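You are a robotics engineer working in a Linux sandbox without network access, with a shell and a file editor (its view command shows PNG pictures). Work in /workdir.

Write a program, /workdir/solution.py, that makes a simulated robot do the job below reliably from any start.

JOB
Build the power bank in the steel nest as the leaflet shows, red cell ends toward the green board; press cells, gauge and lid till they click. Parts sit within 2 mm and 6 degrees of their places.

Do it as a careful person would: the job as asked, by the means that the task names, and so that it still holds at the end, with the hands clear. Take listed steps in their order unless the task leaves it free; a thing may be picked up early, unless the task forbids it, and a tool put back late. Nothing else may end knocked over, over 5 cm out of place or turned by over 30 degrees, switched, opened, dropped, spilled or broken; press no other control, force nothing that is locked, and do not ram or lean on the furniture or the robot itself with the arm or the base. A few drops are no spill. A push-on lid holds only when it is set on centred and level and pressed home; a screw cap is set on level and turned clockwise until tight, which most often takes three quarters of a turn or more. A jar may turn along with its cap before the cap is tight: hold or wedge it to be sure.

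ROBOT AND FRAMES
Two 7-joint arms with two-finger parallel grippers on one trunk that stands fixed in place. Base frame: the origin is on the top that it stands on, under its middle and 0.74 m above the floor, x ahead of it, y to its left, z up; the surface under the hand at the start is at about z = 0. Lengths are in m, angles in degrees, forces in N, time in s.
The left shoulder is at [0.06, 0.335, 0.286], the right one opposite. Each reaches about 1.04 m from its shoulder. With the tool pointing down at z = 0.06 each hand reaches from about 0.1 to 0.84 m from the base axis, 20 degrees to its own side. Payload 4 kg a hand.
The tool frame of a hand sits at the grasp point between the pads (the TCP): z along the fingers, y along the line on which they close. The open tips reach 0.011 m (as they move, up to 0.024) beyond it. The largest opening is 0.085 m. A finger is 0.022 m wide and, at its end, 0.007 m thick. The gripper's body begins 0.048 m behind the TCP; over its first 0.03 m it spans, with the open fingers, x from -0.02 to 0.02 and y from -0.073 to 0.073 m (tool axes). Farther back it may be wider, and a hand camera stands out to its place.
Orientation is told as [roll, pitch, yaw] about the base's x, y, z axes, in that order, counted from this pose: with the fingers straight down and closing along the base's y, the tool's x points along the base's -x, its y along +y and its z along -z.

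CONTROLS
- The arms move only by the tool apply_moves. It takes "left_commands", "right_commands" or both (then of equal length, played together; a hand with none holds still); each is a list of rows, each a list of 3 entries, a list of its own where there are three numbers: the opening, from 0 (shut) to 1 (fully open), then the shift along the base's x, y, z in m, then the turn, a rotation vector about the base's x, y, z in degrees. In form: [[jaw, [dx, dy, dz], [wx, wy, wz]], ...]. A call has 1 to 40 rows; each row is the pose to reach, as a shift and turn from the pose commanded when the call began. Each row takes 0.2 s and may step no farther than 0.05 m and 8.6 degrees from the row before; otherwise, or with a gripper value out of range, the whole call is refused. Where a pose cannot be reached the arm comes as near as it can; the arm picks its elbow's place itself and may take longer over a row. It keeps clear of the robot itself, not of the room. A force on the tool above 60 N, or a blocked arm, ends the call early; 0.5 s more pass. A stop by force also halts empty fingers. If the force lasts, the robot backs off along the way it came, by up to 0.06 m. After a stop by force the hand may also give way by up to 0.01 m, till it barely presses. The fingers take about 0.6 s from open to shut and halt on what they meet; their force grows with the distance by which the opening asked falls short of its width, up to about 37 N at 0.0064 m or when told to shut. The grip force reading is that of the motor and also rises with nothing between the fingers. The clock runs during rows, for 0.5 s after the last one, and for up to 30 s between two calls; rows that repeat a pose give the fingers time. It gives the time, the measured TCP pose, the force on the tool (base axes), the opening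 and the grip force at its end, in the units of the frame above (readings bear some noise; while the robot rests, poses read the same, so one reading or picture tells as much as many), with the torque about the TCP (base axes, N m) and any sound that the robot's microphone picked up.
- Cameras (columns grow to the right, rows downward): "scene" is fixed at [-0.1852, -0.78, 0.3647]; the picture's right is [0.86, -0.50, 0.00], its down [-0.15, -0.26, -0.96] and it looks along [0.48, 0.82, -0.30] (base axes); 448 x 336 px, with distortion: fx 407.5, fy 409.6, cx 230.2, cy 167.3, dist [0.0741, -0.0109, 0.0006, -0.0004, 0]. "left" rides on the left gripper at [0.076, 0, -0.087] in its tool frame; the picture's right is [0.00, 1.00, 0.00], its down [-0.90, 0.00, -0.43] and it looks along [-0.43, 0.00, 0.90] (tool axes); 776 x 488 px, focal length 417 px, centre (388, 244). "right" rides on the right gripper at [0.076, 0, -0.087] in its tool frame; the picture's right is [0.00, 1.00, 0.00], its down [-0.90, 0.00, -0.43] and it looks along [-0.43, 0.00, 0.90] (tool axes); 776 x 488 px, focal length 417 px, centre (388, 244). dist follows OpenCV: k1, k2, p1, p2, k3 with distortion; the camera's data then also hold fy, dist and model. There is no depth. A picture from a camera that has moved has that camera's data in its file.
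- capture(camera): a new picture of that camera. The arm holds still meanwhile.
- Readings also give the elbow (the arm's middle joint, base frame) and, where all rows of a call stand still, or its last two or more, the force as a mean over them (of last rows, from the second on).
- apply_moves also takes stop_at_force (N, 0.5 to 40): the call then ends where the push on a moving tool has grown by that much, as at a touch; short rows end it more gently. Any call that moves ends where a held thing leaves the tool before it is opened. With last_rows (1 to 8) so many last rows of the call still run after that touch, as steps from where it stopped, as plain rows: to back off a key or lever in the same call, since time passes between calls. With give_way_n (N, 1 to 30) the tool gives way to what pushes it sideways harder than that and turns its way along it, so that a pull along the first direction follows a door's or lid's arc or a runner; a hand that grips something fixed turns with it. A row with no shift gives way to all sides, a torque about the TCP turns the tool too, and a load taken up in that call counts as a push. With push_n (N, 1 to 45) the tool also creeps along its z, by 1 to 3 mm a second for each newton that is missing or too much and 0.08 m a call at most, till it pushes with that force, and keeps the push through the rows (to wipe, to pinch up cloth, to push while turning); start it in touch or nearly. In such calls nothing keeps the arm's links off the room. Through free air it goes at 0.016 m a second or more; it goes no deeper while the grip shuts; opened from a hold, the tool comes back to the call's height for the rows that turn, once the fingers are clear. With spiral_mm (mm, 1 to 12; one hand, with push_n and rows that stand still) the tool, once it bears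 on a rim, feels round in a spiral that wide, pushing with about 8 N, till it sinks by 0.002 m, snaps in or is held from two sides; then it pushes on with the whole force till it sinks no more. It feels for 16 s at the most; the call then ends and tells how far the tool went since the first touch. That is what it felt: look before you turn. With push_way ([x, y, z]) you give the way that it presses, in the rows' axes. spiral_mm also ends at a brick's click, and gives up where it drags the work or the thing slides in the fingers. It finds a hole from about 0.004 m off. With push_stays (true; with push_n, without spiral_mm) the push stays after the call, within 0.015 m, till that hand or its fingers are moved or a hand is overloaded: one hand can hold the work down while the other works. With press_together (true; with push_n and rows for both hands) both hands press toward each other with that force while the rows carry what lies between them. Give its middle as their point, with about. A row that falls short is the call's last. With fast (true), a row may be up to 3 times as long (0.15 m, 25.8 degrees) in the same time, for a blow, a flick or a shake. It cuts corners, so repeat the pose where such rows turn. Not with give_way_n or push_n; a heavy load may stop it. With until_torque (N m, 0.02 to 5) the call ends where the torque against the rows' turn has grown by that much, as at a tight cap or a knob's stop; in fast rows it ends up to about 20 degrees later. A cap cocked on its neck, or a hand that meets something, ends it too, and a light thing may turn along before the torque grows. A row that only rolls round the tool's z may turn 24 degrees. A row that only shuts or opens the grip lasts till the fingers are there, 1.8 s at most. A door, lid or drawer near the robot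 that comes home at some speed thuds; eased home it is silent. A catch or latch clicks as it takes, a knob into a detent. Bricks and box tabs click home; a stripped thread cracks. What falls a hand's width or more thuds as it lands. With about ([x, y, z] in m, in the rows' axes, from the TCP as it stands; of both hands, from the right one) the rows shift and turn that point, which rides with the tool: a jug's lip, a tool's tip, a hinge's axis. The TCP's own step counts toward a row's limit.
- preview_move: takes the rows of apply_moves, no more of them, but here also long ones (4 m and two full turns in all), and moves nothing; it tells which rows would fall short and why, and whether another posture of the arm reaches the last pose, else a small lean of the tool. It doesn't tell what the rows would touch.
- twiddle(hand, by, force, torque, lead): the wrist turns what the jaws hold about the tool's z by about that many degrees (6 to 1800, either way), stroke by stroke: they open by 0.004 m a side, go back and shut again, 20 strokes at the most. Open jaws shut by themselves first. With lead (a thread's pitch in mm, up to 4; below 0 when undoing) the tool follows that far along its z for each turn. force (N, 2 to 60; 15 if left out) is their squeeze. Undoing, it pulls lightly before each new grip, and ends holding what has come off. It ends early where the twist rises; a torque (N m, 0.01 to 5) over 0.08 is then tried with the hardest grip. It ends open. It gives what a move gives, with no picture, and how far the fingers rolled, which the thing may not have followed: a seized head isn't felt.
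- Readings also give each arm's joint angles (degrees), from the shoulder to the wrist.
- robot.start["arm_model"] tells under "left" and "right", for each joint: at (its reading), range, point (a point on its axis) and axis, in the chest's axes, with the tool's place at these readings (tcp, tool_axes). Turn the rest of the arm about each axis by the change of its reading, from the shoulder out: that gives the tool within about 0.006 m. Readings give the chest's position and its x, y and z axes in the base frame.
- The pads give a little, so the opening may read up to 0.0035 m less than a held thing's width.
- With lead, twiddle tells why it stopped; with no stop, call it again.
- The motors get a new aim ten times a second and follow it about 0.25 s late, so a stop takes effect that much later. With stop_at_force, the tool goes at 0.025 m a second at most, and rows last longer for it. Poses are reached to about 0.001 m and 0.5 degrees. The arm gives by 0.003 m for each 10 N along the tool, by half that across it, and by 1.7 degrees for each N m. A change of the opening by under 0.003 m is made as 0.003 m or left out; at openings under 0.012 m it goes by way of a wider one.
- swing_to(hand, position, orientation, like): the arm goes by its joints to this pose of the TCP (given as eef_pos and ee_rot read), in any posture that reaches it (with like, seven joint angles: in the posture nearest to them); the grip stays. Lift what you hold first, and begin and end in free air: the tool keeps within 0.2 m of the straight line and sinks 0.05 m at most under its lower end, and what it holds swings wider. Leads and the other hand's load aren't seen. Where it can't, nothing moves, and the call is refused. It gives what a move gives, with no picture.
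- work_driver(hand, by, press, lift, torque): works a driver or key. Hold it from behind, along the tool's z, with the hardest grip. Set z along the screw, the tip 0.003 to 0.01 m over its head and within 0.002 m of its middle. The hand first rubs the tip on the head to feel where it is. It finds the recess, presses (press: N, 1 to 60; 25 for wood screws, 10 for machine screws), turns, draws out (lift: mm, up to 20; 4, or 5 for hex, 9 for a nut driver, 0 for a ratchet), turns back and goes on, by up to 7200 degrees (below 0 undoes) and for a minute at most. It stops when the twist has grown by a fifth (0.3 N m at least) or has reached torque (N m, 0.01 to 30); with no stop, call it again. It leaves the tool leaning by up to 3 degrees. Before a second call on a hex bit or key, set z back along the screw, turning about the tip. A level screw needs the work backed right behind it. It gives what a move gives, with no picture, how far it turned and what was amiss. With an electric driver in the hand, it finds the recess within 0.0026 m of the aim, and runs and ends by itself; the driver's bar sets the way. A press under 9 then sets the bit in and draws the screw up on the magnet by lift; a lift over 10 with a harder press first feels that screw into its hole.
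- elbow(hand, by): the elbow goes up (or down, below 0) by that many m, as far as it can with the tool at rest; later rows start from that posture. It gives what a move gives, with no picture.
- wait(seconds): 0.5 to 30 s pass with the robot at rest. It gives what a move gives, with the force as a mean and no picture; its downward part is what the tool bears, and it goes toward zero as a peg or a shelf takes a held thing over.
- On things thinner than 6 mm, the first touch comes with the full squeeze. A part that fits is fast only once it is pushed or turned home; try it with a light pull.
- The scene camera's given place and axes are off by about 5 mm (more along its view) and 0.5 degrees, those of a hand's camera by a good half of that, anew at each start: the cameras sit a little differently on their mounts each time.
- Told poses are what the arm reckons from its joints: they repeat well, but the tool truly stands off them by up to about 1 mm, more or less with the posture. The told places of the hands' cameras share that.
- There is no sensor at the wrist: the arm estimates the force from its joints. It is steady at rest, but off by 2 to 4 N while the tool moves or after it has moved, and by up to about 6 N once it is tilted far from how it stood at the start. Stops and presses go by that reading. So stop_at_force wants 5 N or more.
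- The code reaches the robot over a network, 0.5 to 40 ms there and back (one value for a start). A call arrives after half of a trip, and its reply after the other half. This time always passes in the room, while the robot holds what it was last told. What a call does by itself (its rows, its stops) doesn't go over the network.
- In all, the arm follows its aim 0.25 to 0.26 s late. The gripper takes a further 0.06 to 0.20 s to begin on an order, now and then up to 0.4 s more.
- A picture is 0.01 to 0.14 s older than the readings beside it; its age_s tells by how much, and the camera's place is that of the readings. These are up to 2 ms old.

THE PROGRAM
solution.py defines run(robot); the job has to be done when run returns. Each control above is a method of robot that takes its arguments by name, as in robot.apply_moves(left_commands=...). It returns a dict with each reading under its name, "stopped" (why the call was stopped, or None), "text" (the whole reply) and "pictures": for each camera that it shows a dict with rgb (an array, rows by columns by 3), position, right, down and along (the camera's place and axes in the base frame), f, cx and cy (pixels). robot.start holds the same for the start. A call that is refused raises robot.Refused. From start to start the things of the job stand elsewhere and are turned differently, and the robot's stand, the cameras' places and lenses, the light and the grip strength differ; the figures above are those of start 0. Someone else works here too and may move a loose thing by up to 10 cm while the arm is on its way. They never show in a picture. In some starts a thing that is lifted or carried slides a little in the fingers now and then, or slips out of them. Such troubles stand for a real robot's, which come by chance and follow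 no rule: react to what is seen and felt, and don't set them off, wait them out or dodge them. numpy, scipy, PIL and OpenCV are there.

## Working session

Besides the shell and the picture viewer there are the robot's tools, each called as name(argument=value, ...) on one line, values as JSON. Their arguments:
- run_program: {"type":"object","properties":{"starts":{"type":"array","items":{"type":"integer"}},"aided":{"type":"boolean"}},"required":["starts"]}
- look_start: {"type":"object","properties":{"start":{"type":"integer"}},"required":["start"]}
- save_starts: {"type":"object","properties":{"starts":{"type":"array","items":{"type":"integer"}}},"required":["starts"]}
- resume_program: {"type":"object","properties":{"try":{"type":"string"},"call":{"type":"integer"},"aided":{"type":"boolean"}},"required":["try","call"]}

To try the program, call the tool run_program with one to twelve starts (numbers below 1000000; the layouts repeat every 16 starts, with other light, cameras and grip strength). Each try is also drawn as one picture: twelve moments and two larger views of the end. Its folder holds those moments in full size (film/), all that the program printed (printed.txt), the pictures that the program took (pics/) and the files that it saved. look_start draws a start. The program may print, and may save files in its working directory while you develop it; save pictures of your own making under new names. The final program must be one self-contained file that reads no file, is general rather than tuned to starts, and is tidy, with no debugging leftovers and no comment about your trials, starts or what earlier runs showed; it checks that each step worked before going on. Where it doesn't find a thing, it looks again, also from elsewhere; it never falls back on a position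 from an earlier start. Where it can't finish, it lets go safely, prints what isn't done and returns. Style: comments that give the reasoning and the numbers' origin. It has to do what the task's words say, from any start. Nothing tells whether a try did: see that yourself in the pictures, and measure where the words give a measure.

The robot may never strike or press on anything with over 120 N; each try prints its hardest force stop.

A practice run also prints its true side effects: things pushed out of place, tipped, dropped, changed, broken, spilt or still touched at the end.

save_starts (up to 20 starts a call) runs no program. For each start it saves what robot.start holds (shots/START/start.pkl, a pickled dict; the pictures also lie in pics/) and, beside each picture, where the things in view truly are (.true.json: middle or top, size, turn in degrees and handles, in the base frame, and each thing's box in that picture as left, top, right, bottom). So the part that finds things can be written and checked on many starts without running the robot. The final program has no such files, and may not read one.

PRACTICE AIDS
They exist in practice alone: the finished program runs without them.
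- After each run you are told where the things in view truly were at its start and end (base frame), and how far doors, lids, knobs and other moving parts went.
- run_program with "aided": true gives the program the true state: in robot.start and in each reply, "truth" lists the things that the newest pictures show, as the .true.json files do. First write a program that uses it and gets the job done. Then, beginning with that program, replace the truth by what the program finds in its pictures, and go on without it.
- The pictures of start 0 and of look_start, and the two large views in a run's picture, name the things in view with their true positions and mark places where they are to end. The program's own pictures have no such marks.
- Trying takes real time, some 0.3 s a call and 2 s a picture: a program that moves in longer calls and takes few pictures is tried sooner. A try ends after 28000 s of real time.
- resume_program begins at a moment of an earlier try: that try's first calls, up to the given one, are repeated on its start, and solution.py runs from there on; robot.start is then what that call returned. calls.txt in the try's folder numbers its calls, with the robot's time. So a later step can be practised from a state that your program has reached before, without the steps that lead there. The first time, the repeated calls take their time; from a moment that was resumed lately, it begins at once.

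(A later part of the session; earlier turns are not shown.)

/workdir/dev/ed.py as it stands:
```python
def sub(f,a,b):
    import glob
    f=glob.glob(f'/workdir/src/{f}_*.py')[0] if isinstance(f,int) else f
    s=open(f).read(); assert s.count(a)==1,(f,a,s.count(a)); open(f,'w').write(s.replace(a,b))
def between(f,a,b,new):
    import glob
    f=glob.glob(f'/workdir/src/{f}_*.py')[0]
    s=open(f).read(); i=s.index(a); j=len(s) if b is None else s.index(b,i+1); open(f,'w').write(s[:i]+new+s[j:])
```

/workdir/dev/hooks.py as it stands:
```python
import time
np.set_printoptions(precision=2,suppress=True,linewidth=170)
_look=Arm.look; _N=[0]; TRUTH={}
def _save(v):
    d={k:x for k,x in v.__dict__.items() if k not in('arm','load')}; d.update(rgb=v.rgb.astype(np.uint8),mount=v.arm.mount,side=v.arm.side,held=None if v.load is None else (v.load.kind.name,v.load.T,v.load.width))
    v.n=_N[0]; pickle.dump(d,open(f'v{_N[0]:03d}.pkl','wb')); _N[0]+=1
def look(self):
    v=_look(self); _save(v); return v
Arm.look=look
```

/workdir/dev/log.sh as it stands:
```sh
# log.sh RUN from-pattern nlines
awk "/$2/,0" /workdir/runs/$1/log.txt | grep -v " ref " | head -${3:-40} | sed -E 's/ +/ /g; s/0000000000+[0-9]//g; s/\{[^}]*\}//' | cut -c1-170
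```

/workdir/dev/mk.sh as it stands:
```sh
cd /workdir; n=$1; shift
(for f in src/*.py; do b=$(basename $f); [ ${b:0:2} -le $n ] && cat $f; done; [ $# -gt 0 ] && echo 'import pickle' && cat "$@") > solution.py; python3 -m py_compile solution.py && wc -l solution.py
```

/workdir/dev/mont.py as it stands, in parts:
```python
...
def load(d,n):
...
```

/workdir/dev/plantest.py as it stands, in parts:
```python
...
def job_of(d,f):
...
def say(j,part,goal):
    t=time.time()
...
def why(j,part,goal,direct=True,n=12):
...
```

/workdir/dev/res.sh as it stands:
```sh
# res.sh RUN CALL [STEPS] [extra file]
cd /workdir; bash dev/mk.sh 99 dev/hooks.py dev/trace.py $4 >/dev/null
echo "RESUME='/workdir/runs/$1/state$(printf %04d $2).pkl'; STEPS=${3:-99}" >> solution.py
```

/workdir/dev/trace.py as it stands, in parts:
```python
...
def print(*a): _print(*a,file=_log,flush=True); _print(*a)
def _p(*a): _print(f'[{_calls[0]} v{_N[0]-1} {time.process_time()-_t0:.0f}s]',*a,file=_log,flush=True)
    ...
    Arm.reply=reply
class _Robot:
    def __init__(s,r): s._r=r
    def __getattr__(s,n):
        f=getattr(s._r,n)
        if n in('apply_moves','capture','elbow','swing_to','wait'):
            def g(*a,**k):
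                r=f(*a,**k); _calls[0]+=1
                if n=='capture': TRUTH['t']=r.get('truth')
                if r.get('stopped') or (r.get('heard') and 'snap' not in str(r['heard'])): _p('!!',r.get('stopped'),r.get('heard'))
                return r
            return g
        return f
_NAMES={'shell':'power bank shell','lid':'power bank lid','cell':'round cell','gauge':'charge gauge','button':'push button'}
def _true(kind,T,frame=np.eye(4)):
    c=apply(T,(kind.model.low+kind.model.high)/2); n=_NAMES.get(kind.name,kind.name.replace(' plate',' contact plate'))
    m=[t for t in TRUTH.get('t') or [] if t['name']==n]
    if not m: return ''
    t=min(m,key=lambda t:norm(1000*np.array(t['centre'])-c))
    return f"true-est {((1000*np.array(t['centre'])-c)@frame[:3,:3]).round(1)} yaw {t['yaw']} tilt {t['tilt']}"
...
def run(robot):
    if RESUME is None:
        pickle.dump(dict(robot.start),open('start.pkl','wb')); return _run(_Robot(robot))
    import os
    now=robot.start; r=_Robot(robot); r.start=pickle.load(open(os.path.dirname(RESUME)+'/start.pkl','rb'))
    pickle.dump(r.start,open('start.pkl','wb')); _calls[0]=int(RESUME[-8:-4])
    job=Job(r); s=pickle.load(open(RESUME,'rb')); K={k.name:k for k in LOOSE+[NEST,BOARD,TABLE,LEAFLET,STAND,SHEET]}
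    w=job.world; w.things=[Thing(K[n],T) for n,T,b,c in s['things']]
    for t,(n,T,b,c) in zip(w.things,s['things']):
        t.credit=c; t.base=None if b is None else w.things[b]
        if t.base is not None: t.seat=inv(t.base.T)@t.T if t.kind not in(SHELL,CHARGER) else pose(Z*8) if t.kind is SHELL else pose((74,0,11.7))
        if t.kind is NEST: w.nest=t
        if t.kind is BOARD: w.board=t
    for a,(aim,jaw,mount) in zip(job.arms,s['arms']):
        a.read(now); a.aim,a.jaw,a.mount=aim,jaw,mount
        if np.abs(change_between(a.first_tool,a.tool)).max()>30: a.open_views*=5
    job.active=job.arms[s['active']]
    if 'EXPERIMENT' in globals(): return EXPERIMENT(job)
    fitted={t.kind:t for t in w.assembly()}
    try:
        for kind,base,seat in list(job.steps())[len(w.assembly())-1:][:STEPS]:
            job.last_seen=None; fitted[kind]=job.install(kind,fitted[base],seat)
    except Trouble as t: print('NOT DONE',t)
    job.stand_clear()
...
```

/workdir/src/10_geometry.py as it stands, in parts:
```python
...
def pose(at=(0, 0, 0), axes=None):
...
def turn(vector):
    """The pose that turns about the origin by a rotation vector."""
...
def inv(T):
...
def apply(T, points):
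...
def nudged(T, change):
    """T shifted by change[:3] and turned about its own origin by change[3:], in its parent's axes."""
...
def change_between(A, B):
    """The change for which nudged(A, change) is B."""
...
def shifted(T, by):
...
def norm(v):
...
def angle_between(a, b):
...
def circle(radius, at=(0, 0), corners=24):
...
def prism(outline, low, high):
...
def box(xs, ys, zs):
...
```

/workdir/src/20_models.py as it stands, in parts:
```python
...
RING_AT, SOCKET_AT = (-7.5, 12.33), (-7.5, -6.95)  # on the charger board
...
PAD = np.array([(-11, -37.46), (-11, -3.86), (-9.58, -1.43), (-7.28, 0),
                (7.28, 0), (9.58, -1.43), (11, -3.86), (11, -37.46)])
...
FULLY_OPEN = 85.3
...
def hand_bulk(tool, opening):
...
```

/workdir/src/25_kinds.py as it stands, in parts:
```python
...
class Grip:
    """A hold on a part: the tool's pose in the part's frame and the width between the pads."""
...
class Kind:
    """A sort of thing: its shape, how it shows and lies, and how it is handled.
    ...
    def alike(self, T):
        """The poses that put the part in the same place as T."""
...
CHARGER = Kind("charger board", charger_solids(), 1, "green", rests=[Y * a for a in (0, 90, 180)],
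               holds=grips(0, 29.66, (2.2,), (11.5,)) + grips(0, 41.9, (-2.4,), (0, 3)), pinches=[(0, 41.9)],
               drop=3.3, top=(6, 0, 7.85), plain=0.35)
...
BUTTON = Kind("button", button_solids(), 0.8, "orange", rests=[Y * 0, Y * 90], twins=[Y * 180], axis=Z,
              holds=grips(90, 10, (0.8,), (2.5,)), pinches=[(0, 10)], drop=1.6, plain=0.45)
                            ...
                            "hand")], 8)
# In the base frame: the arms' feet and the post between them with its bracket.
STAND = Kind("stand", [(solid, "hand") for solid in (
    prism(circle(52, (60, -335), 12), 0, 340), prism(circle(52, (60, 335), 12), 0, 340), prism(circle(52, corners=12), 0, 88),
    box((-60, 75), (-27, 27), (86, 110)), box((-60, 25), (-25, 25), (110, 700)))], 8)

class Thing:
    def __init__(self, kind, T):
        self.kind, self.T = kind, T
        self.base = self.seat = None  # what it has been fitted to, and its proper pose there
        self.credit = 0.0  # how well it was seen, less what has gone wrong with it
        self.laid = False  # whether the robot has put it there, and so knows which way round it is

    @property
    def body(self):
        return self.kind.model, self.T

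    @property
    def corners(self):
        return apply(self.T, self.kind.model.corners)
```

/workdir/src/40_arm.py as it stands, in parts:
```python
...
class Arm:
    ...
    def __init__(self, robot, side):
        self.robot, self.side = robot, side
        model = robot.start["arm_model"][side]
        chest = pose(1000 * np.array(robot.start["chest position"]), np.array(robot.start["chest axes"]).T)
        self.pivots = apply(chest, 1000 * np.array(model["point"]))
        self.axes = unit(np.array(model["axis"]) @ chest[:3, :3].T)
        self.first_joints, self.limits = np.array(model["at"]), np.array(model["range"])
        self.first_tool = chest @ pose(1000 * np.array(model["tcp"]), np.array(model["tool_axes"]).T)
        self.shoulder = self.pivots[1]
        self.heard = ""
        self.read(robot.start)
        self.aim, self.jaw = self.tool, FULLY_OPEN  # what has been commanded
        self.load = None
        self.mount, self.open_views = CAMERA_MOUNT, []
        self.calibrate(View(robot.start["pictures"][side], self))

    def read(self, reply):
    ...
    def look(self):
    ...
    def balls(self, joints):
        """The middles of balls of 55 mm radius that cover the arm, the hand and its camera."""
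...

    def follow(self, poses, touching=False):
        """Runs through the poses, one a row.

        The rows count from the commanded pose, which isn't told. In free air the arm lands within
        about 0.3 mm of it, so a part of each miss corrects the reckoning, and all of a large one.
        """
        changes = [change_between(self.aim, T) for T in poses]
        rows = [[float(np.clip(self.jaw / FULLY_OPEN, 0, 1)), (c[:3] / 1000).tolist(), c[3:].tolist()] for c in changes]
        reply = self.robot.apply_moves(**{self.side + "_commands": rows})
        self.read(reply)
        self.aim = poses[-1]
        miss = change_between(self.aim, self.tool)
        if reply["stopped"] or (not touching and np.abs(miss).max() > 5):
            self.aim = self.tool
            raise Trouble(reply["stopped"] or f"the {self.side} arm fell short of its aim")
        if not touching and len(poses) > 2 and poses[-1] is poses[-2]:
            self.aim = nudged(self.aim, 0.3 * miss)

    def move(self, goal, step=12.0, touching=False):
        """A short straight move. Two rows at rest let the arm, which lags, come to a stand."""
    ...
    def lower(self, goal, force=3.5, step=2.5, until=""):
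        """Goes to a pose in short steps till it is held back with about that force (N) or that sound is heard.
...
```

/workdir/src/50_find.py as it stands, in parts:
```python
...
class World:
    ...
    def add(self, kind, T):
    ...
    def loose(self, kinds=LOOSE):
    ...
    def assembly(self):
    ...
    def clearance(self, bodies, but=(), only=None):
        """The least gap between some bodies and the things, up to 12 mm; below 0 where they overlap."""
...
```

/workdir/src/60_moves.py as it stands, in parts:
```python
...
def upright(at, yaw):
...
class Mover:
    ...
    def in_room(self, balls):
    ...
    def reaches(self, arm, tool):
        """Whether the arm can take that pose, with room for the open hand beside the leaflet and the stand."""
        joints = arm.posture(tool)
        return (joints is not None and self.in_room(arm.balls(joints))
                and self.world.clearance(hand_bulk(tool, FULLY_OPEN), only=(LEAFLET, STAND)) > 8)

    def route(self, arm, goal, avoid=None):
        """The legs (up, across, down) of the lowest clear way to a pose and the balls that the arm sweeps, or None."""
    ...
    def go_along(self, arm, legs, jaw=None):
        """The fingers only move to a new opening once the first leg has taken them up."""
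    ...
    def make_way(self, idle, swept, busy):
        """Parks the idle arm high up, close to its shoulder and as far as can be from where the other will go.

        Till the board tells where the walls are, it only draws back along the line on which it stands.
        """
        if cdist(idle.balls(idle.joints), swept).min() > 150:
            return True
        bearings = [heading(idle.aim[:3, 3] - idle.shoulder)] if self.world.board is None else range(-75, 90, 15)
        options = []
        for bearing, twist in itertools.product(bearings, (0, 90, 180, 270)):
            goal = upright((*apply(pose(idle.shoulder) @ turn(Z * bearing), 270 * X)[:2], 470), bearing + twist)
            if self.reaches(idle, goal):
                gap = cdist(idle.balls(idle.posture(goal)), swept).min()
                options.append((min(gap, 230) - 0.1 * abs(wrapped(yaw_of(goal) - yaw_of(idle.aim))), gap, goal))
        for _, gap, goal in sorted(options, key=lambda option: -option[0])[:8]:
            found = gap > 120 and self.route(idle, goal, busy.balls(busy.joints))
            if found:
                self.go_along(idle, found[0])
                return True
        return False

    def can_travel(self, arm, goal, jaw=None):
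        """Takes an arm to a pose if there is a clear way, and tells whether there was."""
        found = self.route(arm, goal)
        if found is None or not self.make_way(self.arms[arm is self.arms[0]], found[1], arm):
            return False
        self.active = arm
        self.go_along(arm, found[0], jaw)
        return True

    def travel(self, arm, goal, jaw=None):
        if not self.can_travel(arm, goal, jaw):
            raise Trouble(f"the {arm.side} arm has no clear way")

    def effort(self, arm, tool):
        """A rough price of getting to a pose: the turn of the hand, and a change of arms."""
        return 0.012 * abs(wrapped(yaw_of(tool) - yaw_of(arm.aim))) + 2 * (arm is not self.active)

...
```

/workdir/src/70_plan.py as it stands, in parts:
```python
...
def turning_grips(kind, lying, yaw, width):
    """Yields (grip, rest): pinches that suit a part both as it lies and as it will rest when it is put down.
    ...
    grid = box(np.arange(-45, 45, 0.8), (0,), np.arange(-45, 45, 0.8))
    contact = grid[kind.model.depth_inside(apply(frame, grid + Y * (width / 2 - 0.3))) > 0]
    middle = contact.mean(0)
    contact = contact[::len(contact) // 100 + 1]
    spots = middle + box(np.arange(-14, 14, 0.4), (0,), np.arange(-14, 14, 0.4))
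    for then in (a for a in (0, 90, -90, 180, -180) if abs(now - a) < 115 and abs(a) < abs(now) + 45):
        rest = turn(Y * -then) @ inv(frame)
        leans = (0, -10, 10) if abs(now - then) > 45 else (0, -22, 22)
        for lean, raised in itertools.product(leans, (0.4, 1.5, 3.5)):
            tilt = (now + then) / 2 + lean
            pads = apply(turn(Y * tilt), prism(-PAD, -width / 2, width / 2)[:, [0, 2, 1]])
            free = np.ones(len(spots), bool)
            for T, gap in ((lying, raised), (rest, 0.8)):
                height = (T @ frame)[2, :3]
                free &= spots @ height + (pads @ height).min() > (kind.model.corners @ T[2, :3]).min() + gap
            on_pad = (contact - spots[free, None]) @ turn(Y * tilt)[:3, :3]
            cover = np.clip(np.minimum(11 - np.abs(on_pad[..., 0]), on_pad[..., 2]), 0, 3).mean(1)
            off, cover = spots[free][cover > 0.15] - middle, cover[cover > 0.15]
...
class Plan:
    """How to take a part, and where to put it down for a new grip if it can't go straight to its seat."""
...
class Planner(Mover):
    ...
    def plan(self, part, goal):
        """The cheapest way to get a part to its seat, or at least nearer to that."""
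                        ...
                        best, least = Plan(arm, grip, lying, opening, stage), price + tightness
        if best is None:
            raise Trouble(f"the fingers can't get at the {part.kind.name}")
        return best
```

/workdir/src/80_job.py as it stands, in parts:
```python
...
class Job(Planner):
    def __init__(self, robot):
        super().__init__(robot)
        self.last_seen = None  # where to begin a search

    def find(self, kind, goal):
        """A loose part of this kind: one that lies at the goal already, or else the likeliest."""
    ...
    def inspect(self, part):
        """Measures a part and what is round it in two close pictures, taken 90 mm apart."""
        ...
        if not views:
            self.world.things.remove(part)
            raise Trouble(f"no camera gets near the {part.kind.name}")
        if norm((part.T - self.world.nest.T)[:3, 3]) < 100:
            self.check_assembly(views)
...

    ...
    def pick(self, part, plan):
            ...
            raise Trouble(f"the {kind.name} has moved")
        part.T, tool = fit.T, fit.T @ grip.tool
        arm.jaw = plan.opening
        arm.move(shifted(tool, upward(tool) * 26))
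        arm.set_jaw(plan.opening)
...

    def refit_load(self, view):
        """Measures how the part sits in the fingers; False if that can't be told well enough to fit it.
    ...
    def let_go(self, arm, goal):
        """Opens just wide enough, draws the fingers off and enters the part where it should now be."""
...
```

resume_program(try="017_start8", call=597, aided=true)

```text
start 8: the program crashed; ended at 1032 s after 119 calls; force stops 0; side effects: none; picture: runs/019_start8/film.png
truly, at the start (base frame, m): power bank shell middle [0.411, -0.064, 0.016], turned -90.0 degrees; black contact plate middle [0.317, -0.227, 0.017], turned -65.0 degrees; yellow contact plate middle [0.426, -0.261, 0.017], turned -18.0 degrees; red contact plate middle [0.347, -0.306, 0.017], turned 170.0 degrees; charger board middle [0.258, -0.229, 0.02], turned 0.0 degrees; push button middle [0.465, -0.27, 0.005], turned 90.0 degrees; round cell middle [0.409, 0.131, 0.017], turned -90.0 degrees; round cell middle [0.313, 0.105, 0.017], turned 55.0 degrees; round cell middle [0.45, 0.084, 0.017], turned 81.0 degrees; charge gauge middle [0.288, -0.299, 0.02], turned -90.0 degrees; power bank lid middle [0.208, -0.064, 0.014], turned -90.0 degrees; power bank leaflet middle [0.58, -0.064, 0.133], turned -90.0 degrees; assembly nest middle [0.305, -0.064, 0.015], turned -90.0 degrees; battery job board middle [0.313, -0.064, 0.008], turned -90.0 degrees
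truly, at the end (base frame, m): power bank shell middle [0.305, -0.065, 0.024], turned -90.0 degrees; charger board middle [0.304, -0.139, 0.032], turned -90.0 degrees; push button middle [0.174, -0.254, 0.014], turned -153.0 degrees; round cell middle [0.294, -0.012, 0.027], turned -90.0 degrees; round cell middle [0.316, -0.012, 0.027], turned -90.0 degrees; round cell middle [0.316, -0.082, 0.027], turned -90.0 degrees; round cell middle [0.294, -0.082, 0.027], turned -90.0 degrees; power bank lid middle [0.208, -0.064, 0.014], turned -90.0 degrees; assembly nest middle [0.305, -0.065, 0.015], turned -90.0 degrees; battery job board middle [0.313, -0.064, 0.008], turned -90.0 degrees
button: stopped in row 1 (left hand): the held thing left the tool; the commanded pose is now the measured one
button: no camera gets near the button
button: the left arm fell short of its aim
button: the left arm fell short of its aim
button: the left arm fell short of its aim
button: the left arm fell short of its aim
button: the left arm fell short of its aim
button: the left arm fell short of its aim
button: the left arm fell short of its aim
button: the left arm fell short of its aim
button: the left arm fell short of its aim
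button: the left arm fell short of its aim
button: the left arm fell short of its aim
button: the left arm fell short of its aim
button: the left arm fell short of its aim
NOT DONE the button couldn't be fitted
Traceback (most recent call last):
  File "solution.py", line 1767, in run
    job.stand_clear()
    ~~~~~~~~~~~~~~~^^
  File "solution.py", line 1668, in stand_clear
    arm.move(shifted(arm.aim, Z * max(0, 160 - arm.aim[2, 3])), step=25)
    ~~~~~~~~^^^^^^^^^^^^^^^^^^^^^^^^^^^^^^^^^^^^^^^^^^^^^^^^^^^^^^^^^^^^
  File "solution.py", line 745, in move
    self.follow([nudged(self.aim, change * k / count) for k in range(1, count)] + [goal] * 3, touching)
    ~~~~~~~~~~~^^^^^^^^^^^^^^^^^^^^^^^^^^^^^^^^^^^^^^^^^^^^^^^^^^^^^^^^^^^^^^^^^^^^^^^^^^^^^^^^^^^^^^^^
  File "solution.py", line 737, in follow
    raise Trouble(reply["stopped"] or f"the {self.side} arm fell short of its aim")
<run_path>.Trouble: the left arm fell short of its aim
```

```bash
cd /workdir; bash dev/log.sh 019_start8 "===== button" 50 | grep -v "fits 1 "; tail -32 runs/019_start8/calls.txt | cut -c1-210 | head -14
```

```text
[597 v-1 1s] ===== button
[610 v1 2s] fits 12 [(175, 0.7, 91), (174, 0.71, 89), (174, 0.7, 91)]
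[610 v1 3s] seen button at [ 464.6 -270.5 5.4] in nest [205.94 160.32 -1.69] [-69.2 -69.2 -69.6] right true-est [ 0.4 0.5 -0.4] yaw 90.0 tilt 90
[610 v1 12s] plan left w 10 pen 15.9 open 24 yaw -180 tilt 22 stage [392.82 -63.91 13.37]
[618 v2 13s] last look 0.58 [-0.91 -0.07 -0.01 0. 0.04 -0.03]
[626 v2 13s] lower ()  short 0.03 F [ 0.6 -0.4 1. ] open 23.599999999999998 
[628 v2 13s] picked 9.5 9.0
[637 v3 13s] load 8 0.61 [ 0.51 -0.01 0.24 -0. 0.09 0. ] 0.26 
[637 v3 13s] load 30 0.67 [-0.51 0. 1.79 -0.01 1.78 0.01] 1.22 true-est [ 0.5 0. -1.2] yaw -91.0 tilt 90
[641 v3 13s] lower ()  short 0.35 F [-4.3 -0.3 2.4] open 9.5 
[644 v3 13s] lower ()  short 6.55 F [-4.6 -1.3 2.7] open 9.5 
[653 v5 14s] fits 10 [(216, 0.88, 91), (216, 0.88, 91), (92, 0.48, 23), (88, 0.47, 22)]
[653 v5 14s] seen button at [392.6 -64.3 13.2] in nest [-0.41 88.13 5.21] [ 70.1 -69. 70.1] left true-est [ 0.4 0.3 -0.2] yaw -89.0 tilt 90
[653 v5 16s] plan left w 10 pen 3.8 open 24 yaw 1 tilt 35 stage [ 212.73 -203.79 14.14]
[657 v6 16s] last look 0.79 [ 0.71 0.16 -0.02 -0. 0.14 0.05]
[666 v6 16s] lower ()  short 1.01 F [-0.3 -1.7 4.9] open 24.0 
[668 v6 16s] picked 9.2 18.7
[674 v6 16s] !! stopped in row 1 (left hand): the held thing left the tool; the commanded pose is now the measured one thud
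button: stopped in row 1 (left hand): the held thing left the tool; the commanded pose is now the measured one
button: no camera gets near the button
button: the left arm fell short of its aim
button: the left arm fell short of its aim
button: the left arm fell short of its aim
button: the left arm fell short of its aim
button: the left arm fell short of its aim
button: the left arm fell short of its aim
button: the left arm fell short of its aim
button: the left arm fell short of its aim
button: the left arm fell short of its aim
button: the left arm fell short of its aim
button: the left arm fell short of its aim
button: the left arm fell short of its aim
button: the left arm fell short of its aim
NOT DONE the button couldn't be fitted
685 1000.9 s capture
686 1002.3 s apply_moves
687 1003.6 s apply_moves
688 1004.7 s apply_moves
689 1004.7 s capture
690 1006.3 s apply_moves
691 1007.4 s apply_moves
692 1008.6 s apply_moves
693 1009.3 s apply_moves
694 1010.6 s apply_moves
695 1011.3 s apply_moves
696 1012.5 s apply_moves
697 1013.2 s apply_moves
698 1014.4 s apply_moves
```

View /workdir/runs/019_start8/film.png

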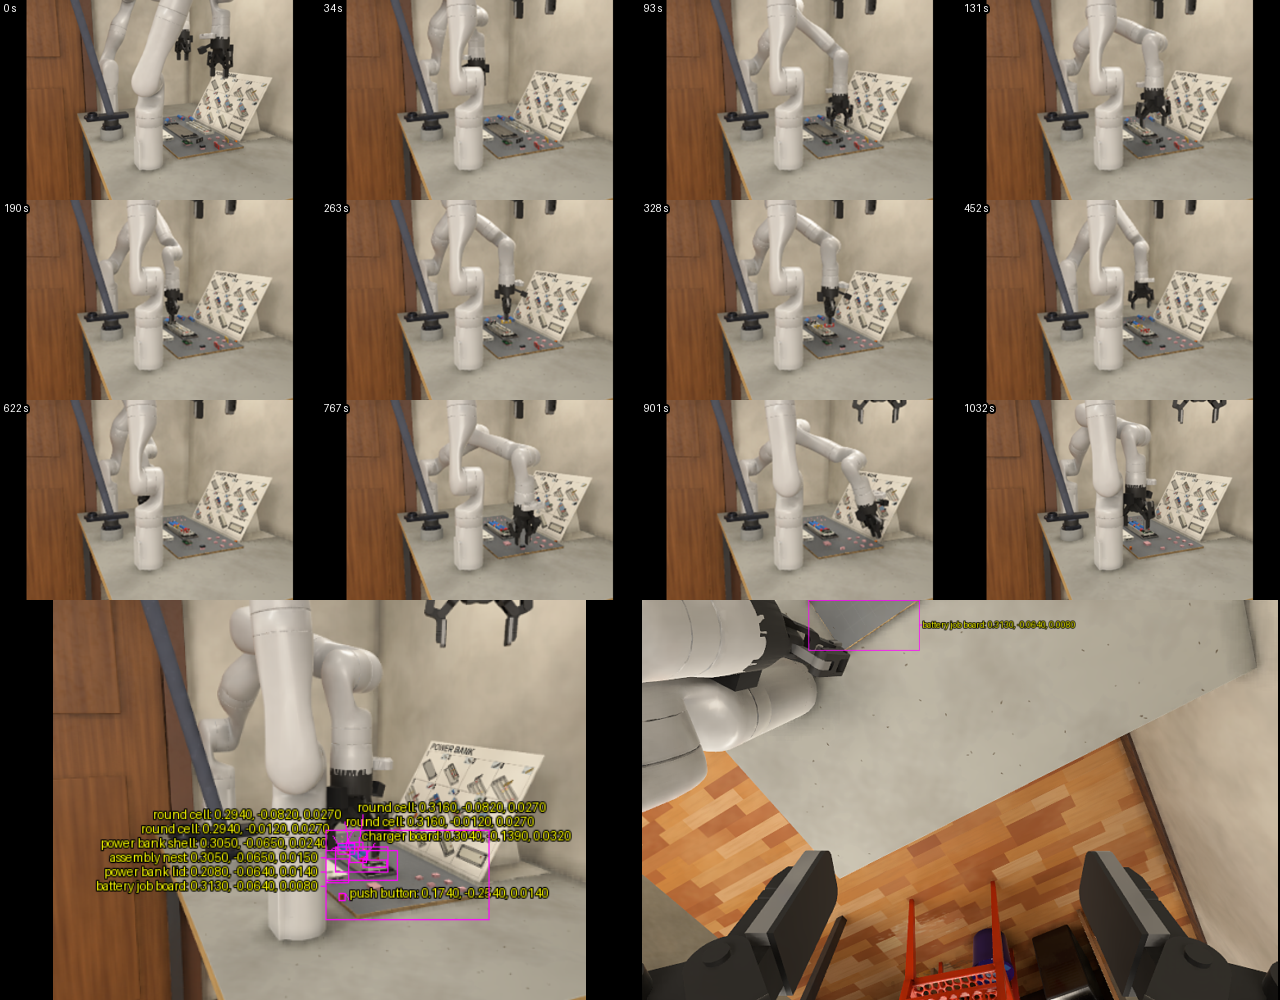

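```bash
cd /workdir && cat > /tmp/e.py <<'E'
exec(open('/workdir/dev/ed.py').read())
sub('/workdir/dev/trace.py',"        if np.abs(change_between(a.first_tool","        if np.abs(change_between(a.aim,a.tool)).max()>3: a.aim,a.jaw=a.tool,a.opening\n        if np.abs(change_between(a.first_tool")
E
python3 /tmp/e.py; cat > dev/x_btn.py <<'E'
def EXPERIMENT(job):
    global SQUEEZE
    w=job.world; arm=job.arms[0]; job.active=arm
    for goal in (upright((174,-254,150),0),upright((174,-254,150),-135),upright((200,-254,150),-135),upright((170,-254,30),90),upright((130,0,60),90)):
        c=change_between(arm.aim,goal); r=job.arms[0].robot.preview_move(left_commands=[[1,(c[:3]/1000).tolist(),c[3:].tolist()]])
        _p('PREVIEW',round(w.clearance(hand_bulk(goal,85),only=(STAND,)),1),{k:v for k,v in r.items() if k!='pictures' and 'left_' not in k and 'right_' not in k})
    for t in w.loose([BUTTON]): w.things.remove(t)
    part=w.add(BUTTON,pose((393,-64,13))@turn(Y*-90))
    for tilt,sq,gap in [(45,3.5,.8),(45,2,.8),(35,3.5,.8),(35,2,.8),(25,3.5,.8),(25,2,.8),(45,6,.8),(0,3.5,.8)]:
      try:
        SQUEEZE=sq
        part=job.find(BUTTON,np.eye(4)); job.inspect(part)
        lying=min([T for T in BUTTON.alike(part.T) if abs(T[2,1])<.05],key=lambda T:T[0,2])
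        now=np.degrees(np.arctan2(lying[2,0],lying[2,2])); s=np.sign(now); a=np.radians(tilt)
        best=None
        for side in (1,-1):
            # the box pad's lowest corner is gap over the floor; the line of contact is centred in the pad
            depth=5-gap; u=np.array([np.sin(np.radians(now)),0,np.cos(np.radians(now))]); top=Z
            mid=(depth/np.tan(a)-depth*np.tan(a))/2 if tilt>15 else 11
            corner=-u*depth+top*min(mid,5 if tilt>15 else 11)
            tips=corner+11*(np.sin(a)*u-np.cos(a)*top)
            g=Grip(tips,90-90*side,10,side*(now-s*tilt))
            if job.reaches(arm,shifted(lying@g.tool,Z*30)) and (best is None or job.effort(arm,lying@g.tool)<job.effort(arm,lying@best.tool)): best=g
        _p('TRY',tilt,sq,'in tool',inv(best.tool)[:3,3],'tilt',round(angle_between((lying@best.tool)[:3,2],-Z)))
        job.pick(part,Plan(arm,best,lying,22,None)); T0=arm.aim; L0=arm.load.T
        job.refit_load(arm.look())
        arm.move(shifted(T0,Z*20)); o=[arm.opening]
        for k in range(2):
            arm.move(nudged(T0,np.r_[0,20,20,T0[:3,1]*-15*np.sign(T0[2,0]+1e-6)])); o.append(arm.opening); arm.move(shifted(T0,Z*20)); o.append(arm.opening)
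        arm.robot.wait(seconds=8); arm.move(T0); o.append(arm.opening); _p('OPEN',np.array(o))
        job.refit_load(arm.look()); arm.load.T=L0
        arm.move(shifted(T0,-Z*20)); arm.lower(shifted(T0,-Z*26),force=1.6,step=.7); job.let_go(arm,part.T)
      except Trouble as t:
        _p('TROUBLE',t); arm.load=None; job.last_seen=arm.tool[:3,3]
E
bash dev/res.sh 017_start8 597 99 dev/x_btn.py
```

```text
(no output)
```

resume_program(try="019_start8", call=653, aided=true)

```text
start 8: the program ran to its end; ended at 1449 s after 352 calls; force stops 0; side effects: none; picture: runs/020_start8/film.png
truly, at the start (base frame, m): power bank shell middle [0.411, -0.064, 0.016], turned -90.0 degrees; black contact plate middle [0.317, -0.227, 0.017], turned -65.0 degrees; yellow contact plate middle [0.426, -0.261, 0.017], turned -18.0 degrees; red contact plate middle [0.347, -0.306, 0.017], turned 170.0 degrees; charger board middle [0.258, -0.229, 0.02], turned 0.0 degrees; push button middle [0.465, -0.27, 0.005], turned 90.0 degrees; round cell middle [0.409, 0.131, 0.017], turned -90.0 degrees; round cell middle [0.313, 0.105, 0.017], turned 55.0 degrees; round cell middle [0.45, 0.084, 0.017], turned 81.0 degrees; charge gauge middle [0.288, -0.299, 0.02], turned -90.0 degrees; power bank lid middle [0.208, -0.064, 0.014], turned -90.0 degrees; power bank leaflet middle [0.58, -0.064, 0.133], turned -90.0 degrees; assembly nest middle [0.305, -0.064, 0.015], turned -90.0 degrees; battery job board middle [0.313, -0.064, 0.008], turned -90.0 degrees
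truly, at the end (base frame, m): power bank shell middle [0.305, -0.065, 0.024], turned -90.0 degrees; black contact plate middle [0.305, 0.023, 0.026], turned 90.0 degrees; yellow contact plate middle [0.305, -0.048, 0.026], turned 90.0 degrees; red contact plate middle [0.305, -0.118, 0.026], turned -90.0 degrees; charger board middle [0.305, -0.139, 0.032], turned -90.0 degrees; push button middle [0.393, -0.066, 0.013], turned -88.0 degrees; round cell middle [0.294, -0.012, 0.027], turned -90.0 degrees; round cell middle [0.316, -0.012, 0.027], turned -90.0 degrees; round cell middle [0.316, -0.083, 0.027], turned -90.0 degrees; round cell middle [0.294, -0.082, 0.027], turned -90.0 degrees; charge gauge middle [0.297, -0.132, 0.033], turned -90.0 degrees; power bank lid middle [0.208, -0.064, 0.014], turned -90.0 degrees; battery job board middle [0.313, -0.064, 0.008], turned -90.0 degrees; assembly nest middle [0.305, -0.065, 0.015], turned -90.0 degrees; power bank leaflet middle [0.58, -0.064, 0.133], turned -90.0 degrees
```

```bash
cd /workdir; grep PREVIEW runs/020_start8/log.txt | cut -c1-520; grep -E "TRY|lower|picked|load 30|OPEN|TROUBLE" runs/020_start8/log.txt | sed -E 's/^\[[^]]*\]//; s/ +/ /g; s/\{[^}]*\}//' | cut -c1-125 | awk '/TRY/{n=0} /lower/{n++; if(n>1) next} {print}'
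```

```text
[597 v-1 1s] PREVIEW 4.9 {'stopped': None, 'text': 'left hand would fall short: row 1 (row 1: the arm would meet the other arm; short by 0.012 m and 0.0 degrees; no clear posture reaches the last pose from here; it does with the tool turned by [-15.0, 0.0, 0.0] degrees about the base axes)', 'left hand would fall short': 'row 1 (row 1: the arm would meet the other arm; short by 0.012 m and 0.0 degrees; no clear posture reaches the last pose from here; it does with the tool turned by [-15.0, 0.0, 0.0] degrees about 
[597 v-1 1s] PREVIEW 12.0 {'stopped': None, 'text': 'left hand would fall short: row 1 (row 1: joint 7 at its end (1 is at the shoulder); short by 0.049 m and 22.0 degrees; another posture of the arm reaches the last pose)', 'left hand would fall short': 'row 1 (row 1: joint 7 at its end (1 is at the shoulder); short by 0.049 m and 22.0 degrees; another posture of the arm reaches the last pose)', 'truth': [{'name': 'power bank shell', 'centre': [0.305, -0.065, 0.024], 'size': [0.19, 0.05, 0.016], 'yaw': -90.0, 'til
[597 v-1 1s] PREVIEW 12.0 {'stopped': None, 'text': 'left hand would fall short: row 1 (row 1: joint 7 at its end (1 is at the shoulder); short by 0.052 m and 25.0 degrees; another posture of the arm reaches the last pose)', 'left hand would fall short': 'row 1 (row 1: joint 7 at its end (1 is at the shoulder); short by 0.052 m and 25.0 degrees; another posture of the arm reaches the last pose)', 'truth': [{'name': 'power bank shell', 'centre': [0.305, -0.065, 0.024], 'size': [0.19, 0.05, 0.016], 'yaw': -90.0, 'til
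[597 v-1 1s] PREVIEW 12.0 {'stopped': None, 'text': 'every row is in reach', 'every row is in reach': '', 'truth': [{'name': 'power bank shell', 'centre': [0.305, -0.065, 0.024], 'size': [0.19, 0.05, 0.016], 'yaw': -90.0, 'tilt': 0, 'foot_top_z': [0.016, 0.032]}, {'name': 'red contact plate', 'centre': [0.305, -0.118, 0.026], 'size': [0.005, 0.045, 0.017], 'yaw': -90.0, 'tilt': 0, 'foot_top_z': [0.018, 0.035]}, {'name': 'charger board', 'centre': [0.304, -0.139, 0.032], 'size': [0.031, 0.042, 0.008], 'yaw': -90.0, 
[597 v-1 1s] PREVIEW -11.6 {'stopped': None, 'text': 'every row is in reach', 'every row is in reach': '', 'truth': [{'name': 'power bank shell', 'centre': [0.305, -0.065, 0.024], 'size': [0.19, 0.05, 0.016], 'yaw': -90.0, 'tilt': 0, 'foot_top_z': [0.016, 0.032]}, {'name': 'red contact plate', 'centre': [0.305, -0.118, 0.026], 'size': [0.005, 0.045, 0.017], 'yaw': -90.0, 'tilt': 0, 'foot_top_z': [0.018, 0.035]}, {'name': 'charger board', 'centre': [0.304, -0.139, 0.032], 'size': [0.031, 0.042, 0.008], 'yaw': -90.0,
 TRY 45 3.5 in tool [ 8.03 0. 21.53] tilt 45
 lower ()  short 0.12 F [-0.5 0. 1.9] open 21.9 
 picked 10.0 15.0
 load 30 0.54 [-2.22 -0.1 2.55 -0.21 2.61 -0.08] 1.54 true-est [ 2. 0.4 -2.6] yaw -89.0 tilt 90
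 OPEN [10. 10. 10. 10. 10. 10.]
 load 30 0.55 [-1.8 -0.09 3.03 -0.18 2.14 -0.06] 1.56 true-est [ 2.4 -0.1 -2.7] yaw -93.0 tilt 90
 TRY 45 2 in tool [ 8.03 0. 21.53] tilt 45
 lower ()  short -0.08 F [ 1.6 -0.9 0.3] open 22.4 
 picked 10.0 19.8
 load 30 0.54 [-1.8 -0.09 2.91 -0.19 1.97 -0.07] 1.55 true-est [ 2.5 0.1 -3.5] yaw -89.0 tilt 90
 OPEN [10. 10. 10. 10. 10. 10.]
 load 30 0.53 [-1.6 -0.1 2.77 -0.21 1.51 -0.08] 1.59 true-est [ 1.5 0. -2.7] yaw -90.0 tilt 90
 TRY 35 3.5 in tool [ 7.34 0. 21.93] tilt 35
 lower ()  short 0.0 F [0.7 0.7 1.1] open 21.9 
 picked 9.5 22.1
 load 30 0.68 [-1.23 -0.09 1.92 -0.11 3.27 -0.05] 1.39 true-est [ 1.2 -0.6 -1.9] yaw -89.0 tilt 90
 OPEN [9.5 9.5 9.5 9.5 9.5 9.5]
 load 30 0.69 [-0.99 -0.06 1.72 -0.08 2.92 -0.04] 1.39 true-est [ 1.2 -0.6 -1.4] yaw -91.0 tilt 90
 TRY 35 2 in tool [ 7.34 0. 21.93] tilt 35
 lower ()  short 0.57 F [-0.2 -0.8 -0.4] open 21.9 
 picked 9.5 23.5
 load 30 0.67 [-1.49 -0.08 2.27 -0.15 3.3 -0.08] 1.46 true-est [ 1.3 0.4 -2. ] yaw -87.0 tilt 90
 OPEN [9.5 9.5 9.5 9.5 9.5 9.5]
 load 30 0.67 [-1.14 -0.04 2.03 -0.11 3.26 -0.05] 1.55 true-est [ 1.8 -0. -2.5] yaw -87.0 tilt 90
 TRY 25 3.5 in tool [ 6.03 0. 22.18] tilt 25
 lower ()  short 0.24 F [-1.6 0.5 3.1] open 22.4 
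 picked 10.0 15.5
 load 30 0.62 [-2.02 -0.08 2.46 -0.08 2.38 -0.06] 1.29 true-est [ 2.1 0.4 -2.1] yaw -88.0 tilt 90
 OPEN [10. 10. 10. 10. 10. 10.]
 load 30 0.65 [-1.69 -0.08 2.66 -0.06 1.81 -0.04] 1.29 true-est [ 1.7 -0.3 -2.3] yaw -89.0 tilt 90
 TRY 25 2 in tool [ 6.03 0. 22.18] tilt 25
 lower ()  short 0.2 F [ 0.5 -1.7 0.4] open 21.6 
 picked 10.0 14.5
 load 30 0.69 [-1.42 -0.08 2.34 -0.06 2.37 -0.05] 1.18 true-est [ 1.5 0.1 -3.1] yaw -88.0 tilt 90
 OPEN [10. 10. 10. 10. 10. 10.]
 load 30 0.67 [-1.37 -0.07 2.25 -0.08 1.82 -0.07] 1.18 true-est [ 2. 0.3 -3.2] yaw -88.0 tilt 90
 TRY 45 6 in tool [ 8.03 0. 21.53] tilt 45
 lower ()  short 0.45 F [ 1.8 1. -0.5] open 21.9 
 picked 10.0 19.8
 load 30 0.56 [-1.71 -0.13 3.24 -0.22 2.47 -0.08] 1.57 true-est [ 1.8 -0.3 -3.1] yaw -88.0 tilt 90
 OPEN [10. 10. 10. 10. 10. 10.]
 load 30 0.56 [-1.8 -0.11 3.38 -0.16 2.26 -0.06] 1.56 true-est [ 2.4 0.2 -3.3] yaw -88.0 tilt 90
 TRY 0 3.5 in tool [-0. 0. 20.3] tilt 0
 lower ()  short 0.01 F [-1.1 0.2 2.9] open 22.4 
 picked 10.0 -11.2
 load 30 0.7 [-1.86 0.02 2.35 0. 2.19 0.01] 1.08 true-est [ 1.3 -0.7 -1.8] yaw -88.0 tilt 90
 OPEN [10. 10. 10. 10. 10. 10.]
 load 30 0.67 [-1.4 -0.05 2.02 0.01 2.06 0.03] 1.04 true-est [ 1. -0.6 -1.3] yaw -86.0 tilt 90
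```

```bash
cd /workdir && export OMP_NUM_THREADS=1 && cat > /tmp/e.py <<'E'
exec(open('/workdir/dev/ed.py').read())
sub(70,"pads = apply(turn(Y * tilt), prism(-PAD, -width / 2, width / 2)[:, [0, 2, 1]])",
       "pads = apply(turn(Y * tilt), box((-11, 11), (-width / 2, width / 2), (0,)))  # they touch as if square")
sub(70,"itertools.product(leans, (0.4, 1.5, 3.5))","itertools.product(leans, (0.8, 2, 3.5))")
between(25,"# In the base frame: the arms' feet",'\n\nclass Thing','''# In the base frame: the arms' columns (50 mm, and the 22 mm that the robot keeps from them), and the
# post between them with its foot and its bracket.
STAND = Kind("stand", [(prism(circle(72, (60, y), 12), 0, 360), "hand") for y in (-335, 335)]
             + [(prism(circle(52, corners=12), 0, 88), "hand"), (box((-60, 75), (-27, 27), (86, 110)), "hand"),
                (box((-60, 25), (-25, 25), (110, 700)), "hand")], 8)
''')
between(40,"    def follow(self, poses","        self.read(reply)",'''    def commands(self, poses):
        changes = [change_between(self.aim, T) for T in poses]
        jaw = float(np.clip(self.jaw / FULLY_OPEN, 0, 1))
        return {self.side + "_commands": [[jaw, (c[:3] / 1000).tolist(), c[3:].tolist()] for c in changes]}

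    def would_follow(self, poses):
        """Asks the robot, which picks its elbow's place and keeps off itself by its own rules."""
        try:
            return "short" not in self.robot.preview_move(**self.commands(poses[::-1][::len(poses) // 40 + 1][::-1]))["text"]
        except self.robot.Refused:
            return False

    def follow(self, poses, touching=False):
        """Runs through the poses, one a row.

        The rows count from the commanded pose, which isn't told. In free air the arm lands within
        about 0.3 mm of it, so a part of each miss corrects the reckoning, and all of a large one.
        """
        reply = self.robot.apply_moves(**self.commands(poses))
''')
sub(40,"        self.load = None\n","        self.load = None\n        self.shunned = []  # poses that have just failed, so that another way is tried next\n")
sub(60,'''        return (joints is not None and self.in_room(arm.balls(joints))
''','''        return (joints is not None and self.in_room(arm.balls(joints))
                and all(norm(change_between(tool, T)) > 22 for T in arm.shunned)
''')
sub(60,'''            if found:
                self.go_along(idle, found[0])''','''            if found and idle.would_follow(sum(found[0], [])):
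                self.go_along(idle, found[0])''')
between(60,"        found = self.route(arm, goal)\n","    def travel(",'''        found = self.route(arm, goal)
        arm.shunned.append(goal)
        if not (found and self.make_way(self.arms[arm is self.arms[0]], found[1], arm)
                and arm.would_follow(sum(found[0], []))):
            return False
        self.active = arm
        self.go_along(arm, found[0], jaw)
        arm.shunned.pop()
        return True

''')
sub(70,'''        if best is None:
''','''        if best is None:
            self.forgive()
''')
sub(60,'''    def effort(self''','''    def forgive(self):
        for arm in self.arms:
            arm.shunned.clear()

    def effort(self''')
sub(80,'''        part.T, tool = fit.T, fit.T @ grip.tool
''','''        part.T, tool = fit.T, fit.T @ grip.tool
        arm.shunned.append(arm.aim)
''')
sub(80,'''        self.world.things.remove(part)
        arm.heard = ""
''','''        arm.shunned.pop()
        self.world.things.remove(part)
        arm.heard = ""
''')
sub(80,'''            self.last_seen = None
            fitted''','''            self.last_seen = None
            self.forgive()
            fitted''')
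sub('/workdir/dev/trace.py',"            return g\n        return f","""            return g
        if n=='preview_move':
            def g(*a,**k):
                r=f(*a,**k); _calls[0]+=PREVIEW_COUNTS
                if 'short' in r['text']: _p('!! preview',r['text'][:200])
                return r
            return g
        return f""")
sub('/workdir/dev/trace.py',"class _Robot:","PREVIEW_COUNTS=1\nclass _Robot:")
E
python3 /tmp/e.py; grep -c preview runs/020_start8/calls.txt; grep -m2 preview runs/020_start8/calls.txt; cat > /tmp/a.py <<'E'
exec(open('/workdir/dev/plantest.py').read())
d='runs/017_start8'; j=job_of(d,d+'/state0597.pkl'); F={t.kind:t for t in j.world.assembly()}
p=j.world.loose([BUTTON])[0]; goal=F[CHARGER].T@pose((*RING_AT,7.5))
for T in (pose((465,-270,5))@turn(Y*90),pose((393,-64,13))@turn(Y*90),pose((152,-243,5))@turn(Y*90),pose((174,-254,14))):
    p.T=T; say(j,p,goal)
    try: print('   in tool',inv(j.plan(p,goal).grip.tool)[:3,3])
    except Trouble: why(j,p,goal,False)
E
python3 /tmp/a.py
```

```text
5
654 948.5 s preview_move
655 948.5 s preview_move
button [206. 152.   6.] left w 10 pen 15.9 open 24 yaw -180 tilt 22 stage (array([393., -64.,  12.]), 90) tight 0.8 1.8s
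   in tool [-6.82  0.   23.25]
button [ 0. 80. 14.] left w 10 pen 14.6 open 24 yaw -180 tilt 0 stage (array([393., -24.,  12.]), 90) tight 0.0 1.2s
   in tool [ 0.01  0.   21.9 ]
button [ 179. -161.    6.] left w 10 pen 15.3 open 24 yaw -180 tilt 22 stage (array([ 313., -224.,   12.]), 90) tight 0.0 0.9s
   in tool [ 6.    0.   22.29]
button [ 190. -139.   15.] left w 10 pen 0 open 24 yaw -180 tilt 0 stage None tight 0.0 0.0s
   in tool [ 2.5  0.  25.3]
```

```bash
cd /workdir && export OMP_NUM_THREADS=1 && cat > /tmp/a.py <<'E'
exec(open('/workdir/dev/plantest.py').read())
d='runs/017_start8'; j=job_of(d,d+'/state0597.pkl'); F={t.kind:t for t in j.world.assembly()}
p=j.world.loose([BUTTON])[0]; goal=F[CHARGER].T@pose((*RING_AT,7.5))
p.T=pose((393,-64,13))@turn(Y*90); why(j,p,goal,False,5)
for L in BUTTON.alike(p.T)[:1]:
    for g,rest in list(turning_grips(BUTTON,L,0,10))[::6]: print(round(g.penalty,1),round(angle_between((L@g.tool)[:3,2],-Z)),inv(g.tool)[:3,3],(L@g.tool)[:3,3])
E
python3 /tmp/a.py
```

```text
28.5 left yaw -180 tilt 0 ik True False room 12.0 app [ 0.4 24. ] [(1.7, 'job board'), (9.7, 'table')]
28.5 left yaw -180 tilt 0 ik True False room 12.0 app [ 0.4 24. ] [(1.7, 'job board'), (9.7, 'table')]
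28.6 left yaw -180 tilt 0 ik True False room 12.0 app [ 0. 24.] [(2.9, 'job board'), (10.9, 'table')]
28.6 left yaw -180 tilt 0 ik True False room 12.0 app [ 0. 24.] [(2.9, 'job board'), (10.9, 'table')]
28.9 left yaw -180 tilt 0 ik True False room 12.0 app [ 0. 24.] [(4.1, 'job board'), (12.0, 'black plate')]
14.5 0 [ 0.01  0.   20.7 ] [392.99 -64.    33.7 ]
14.6 0 [ 0.01  0.   21.9 ] [392.99 -64.    34.9 ]
14.9 0 [ 0.01  0.   23.1 ] [392.99 -64.    36.1 ]
15.3 22 [ 5.65  0.   22.43] [396.17 -64.    35.91]
15.9 22 [ 6.47  0.   23.39] [395.77 -64.    37.11]
19.8 22 [ 6.69  0.   25.03] [396.17 -64.    38.71]
15.3 22 [-6.    0.   22.29] [390.22 -64.    35.91]
15.9 22 [-6.82  0.   23.25] [390.62 -64.    37.11]
19.8 22 [-7.05  0.   24.88] [390.22 -64.    38.71]
```

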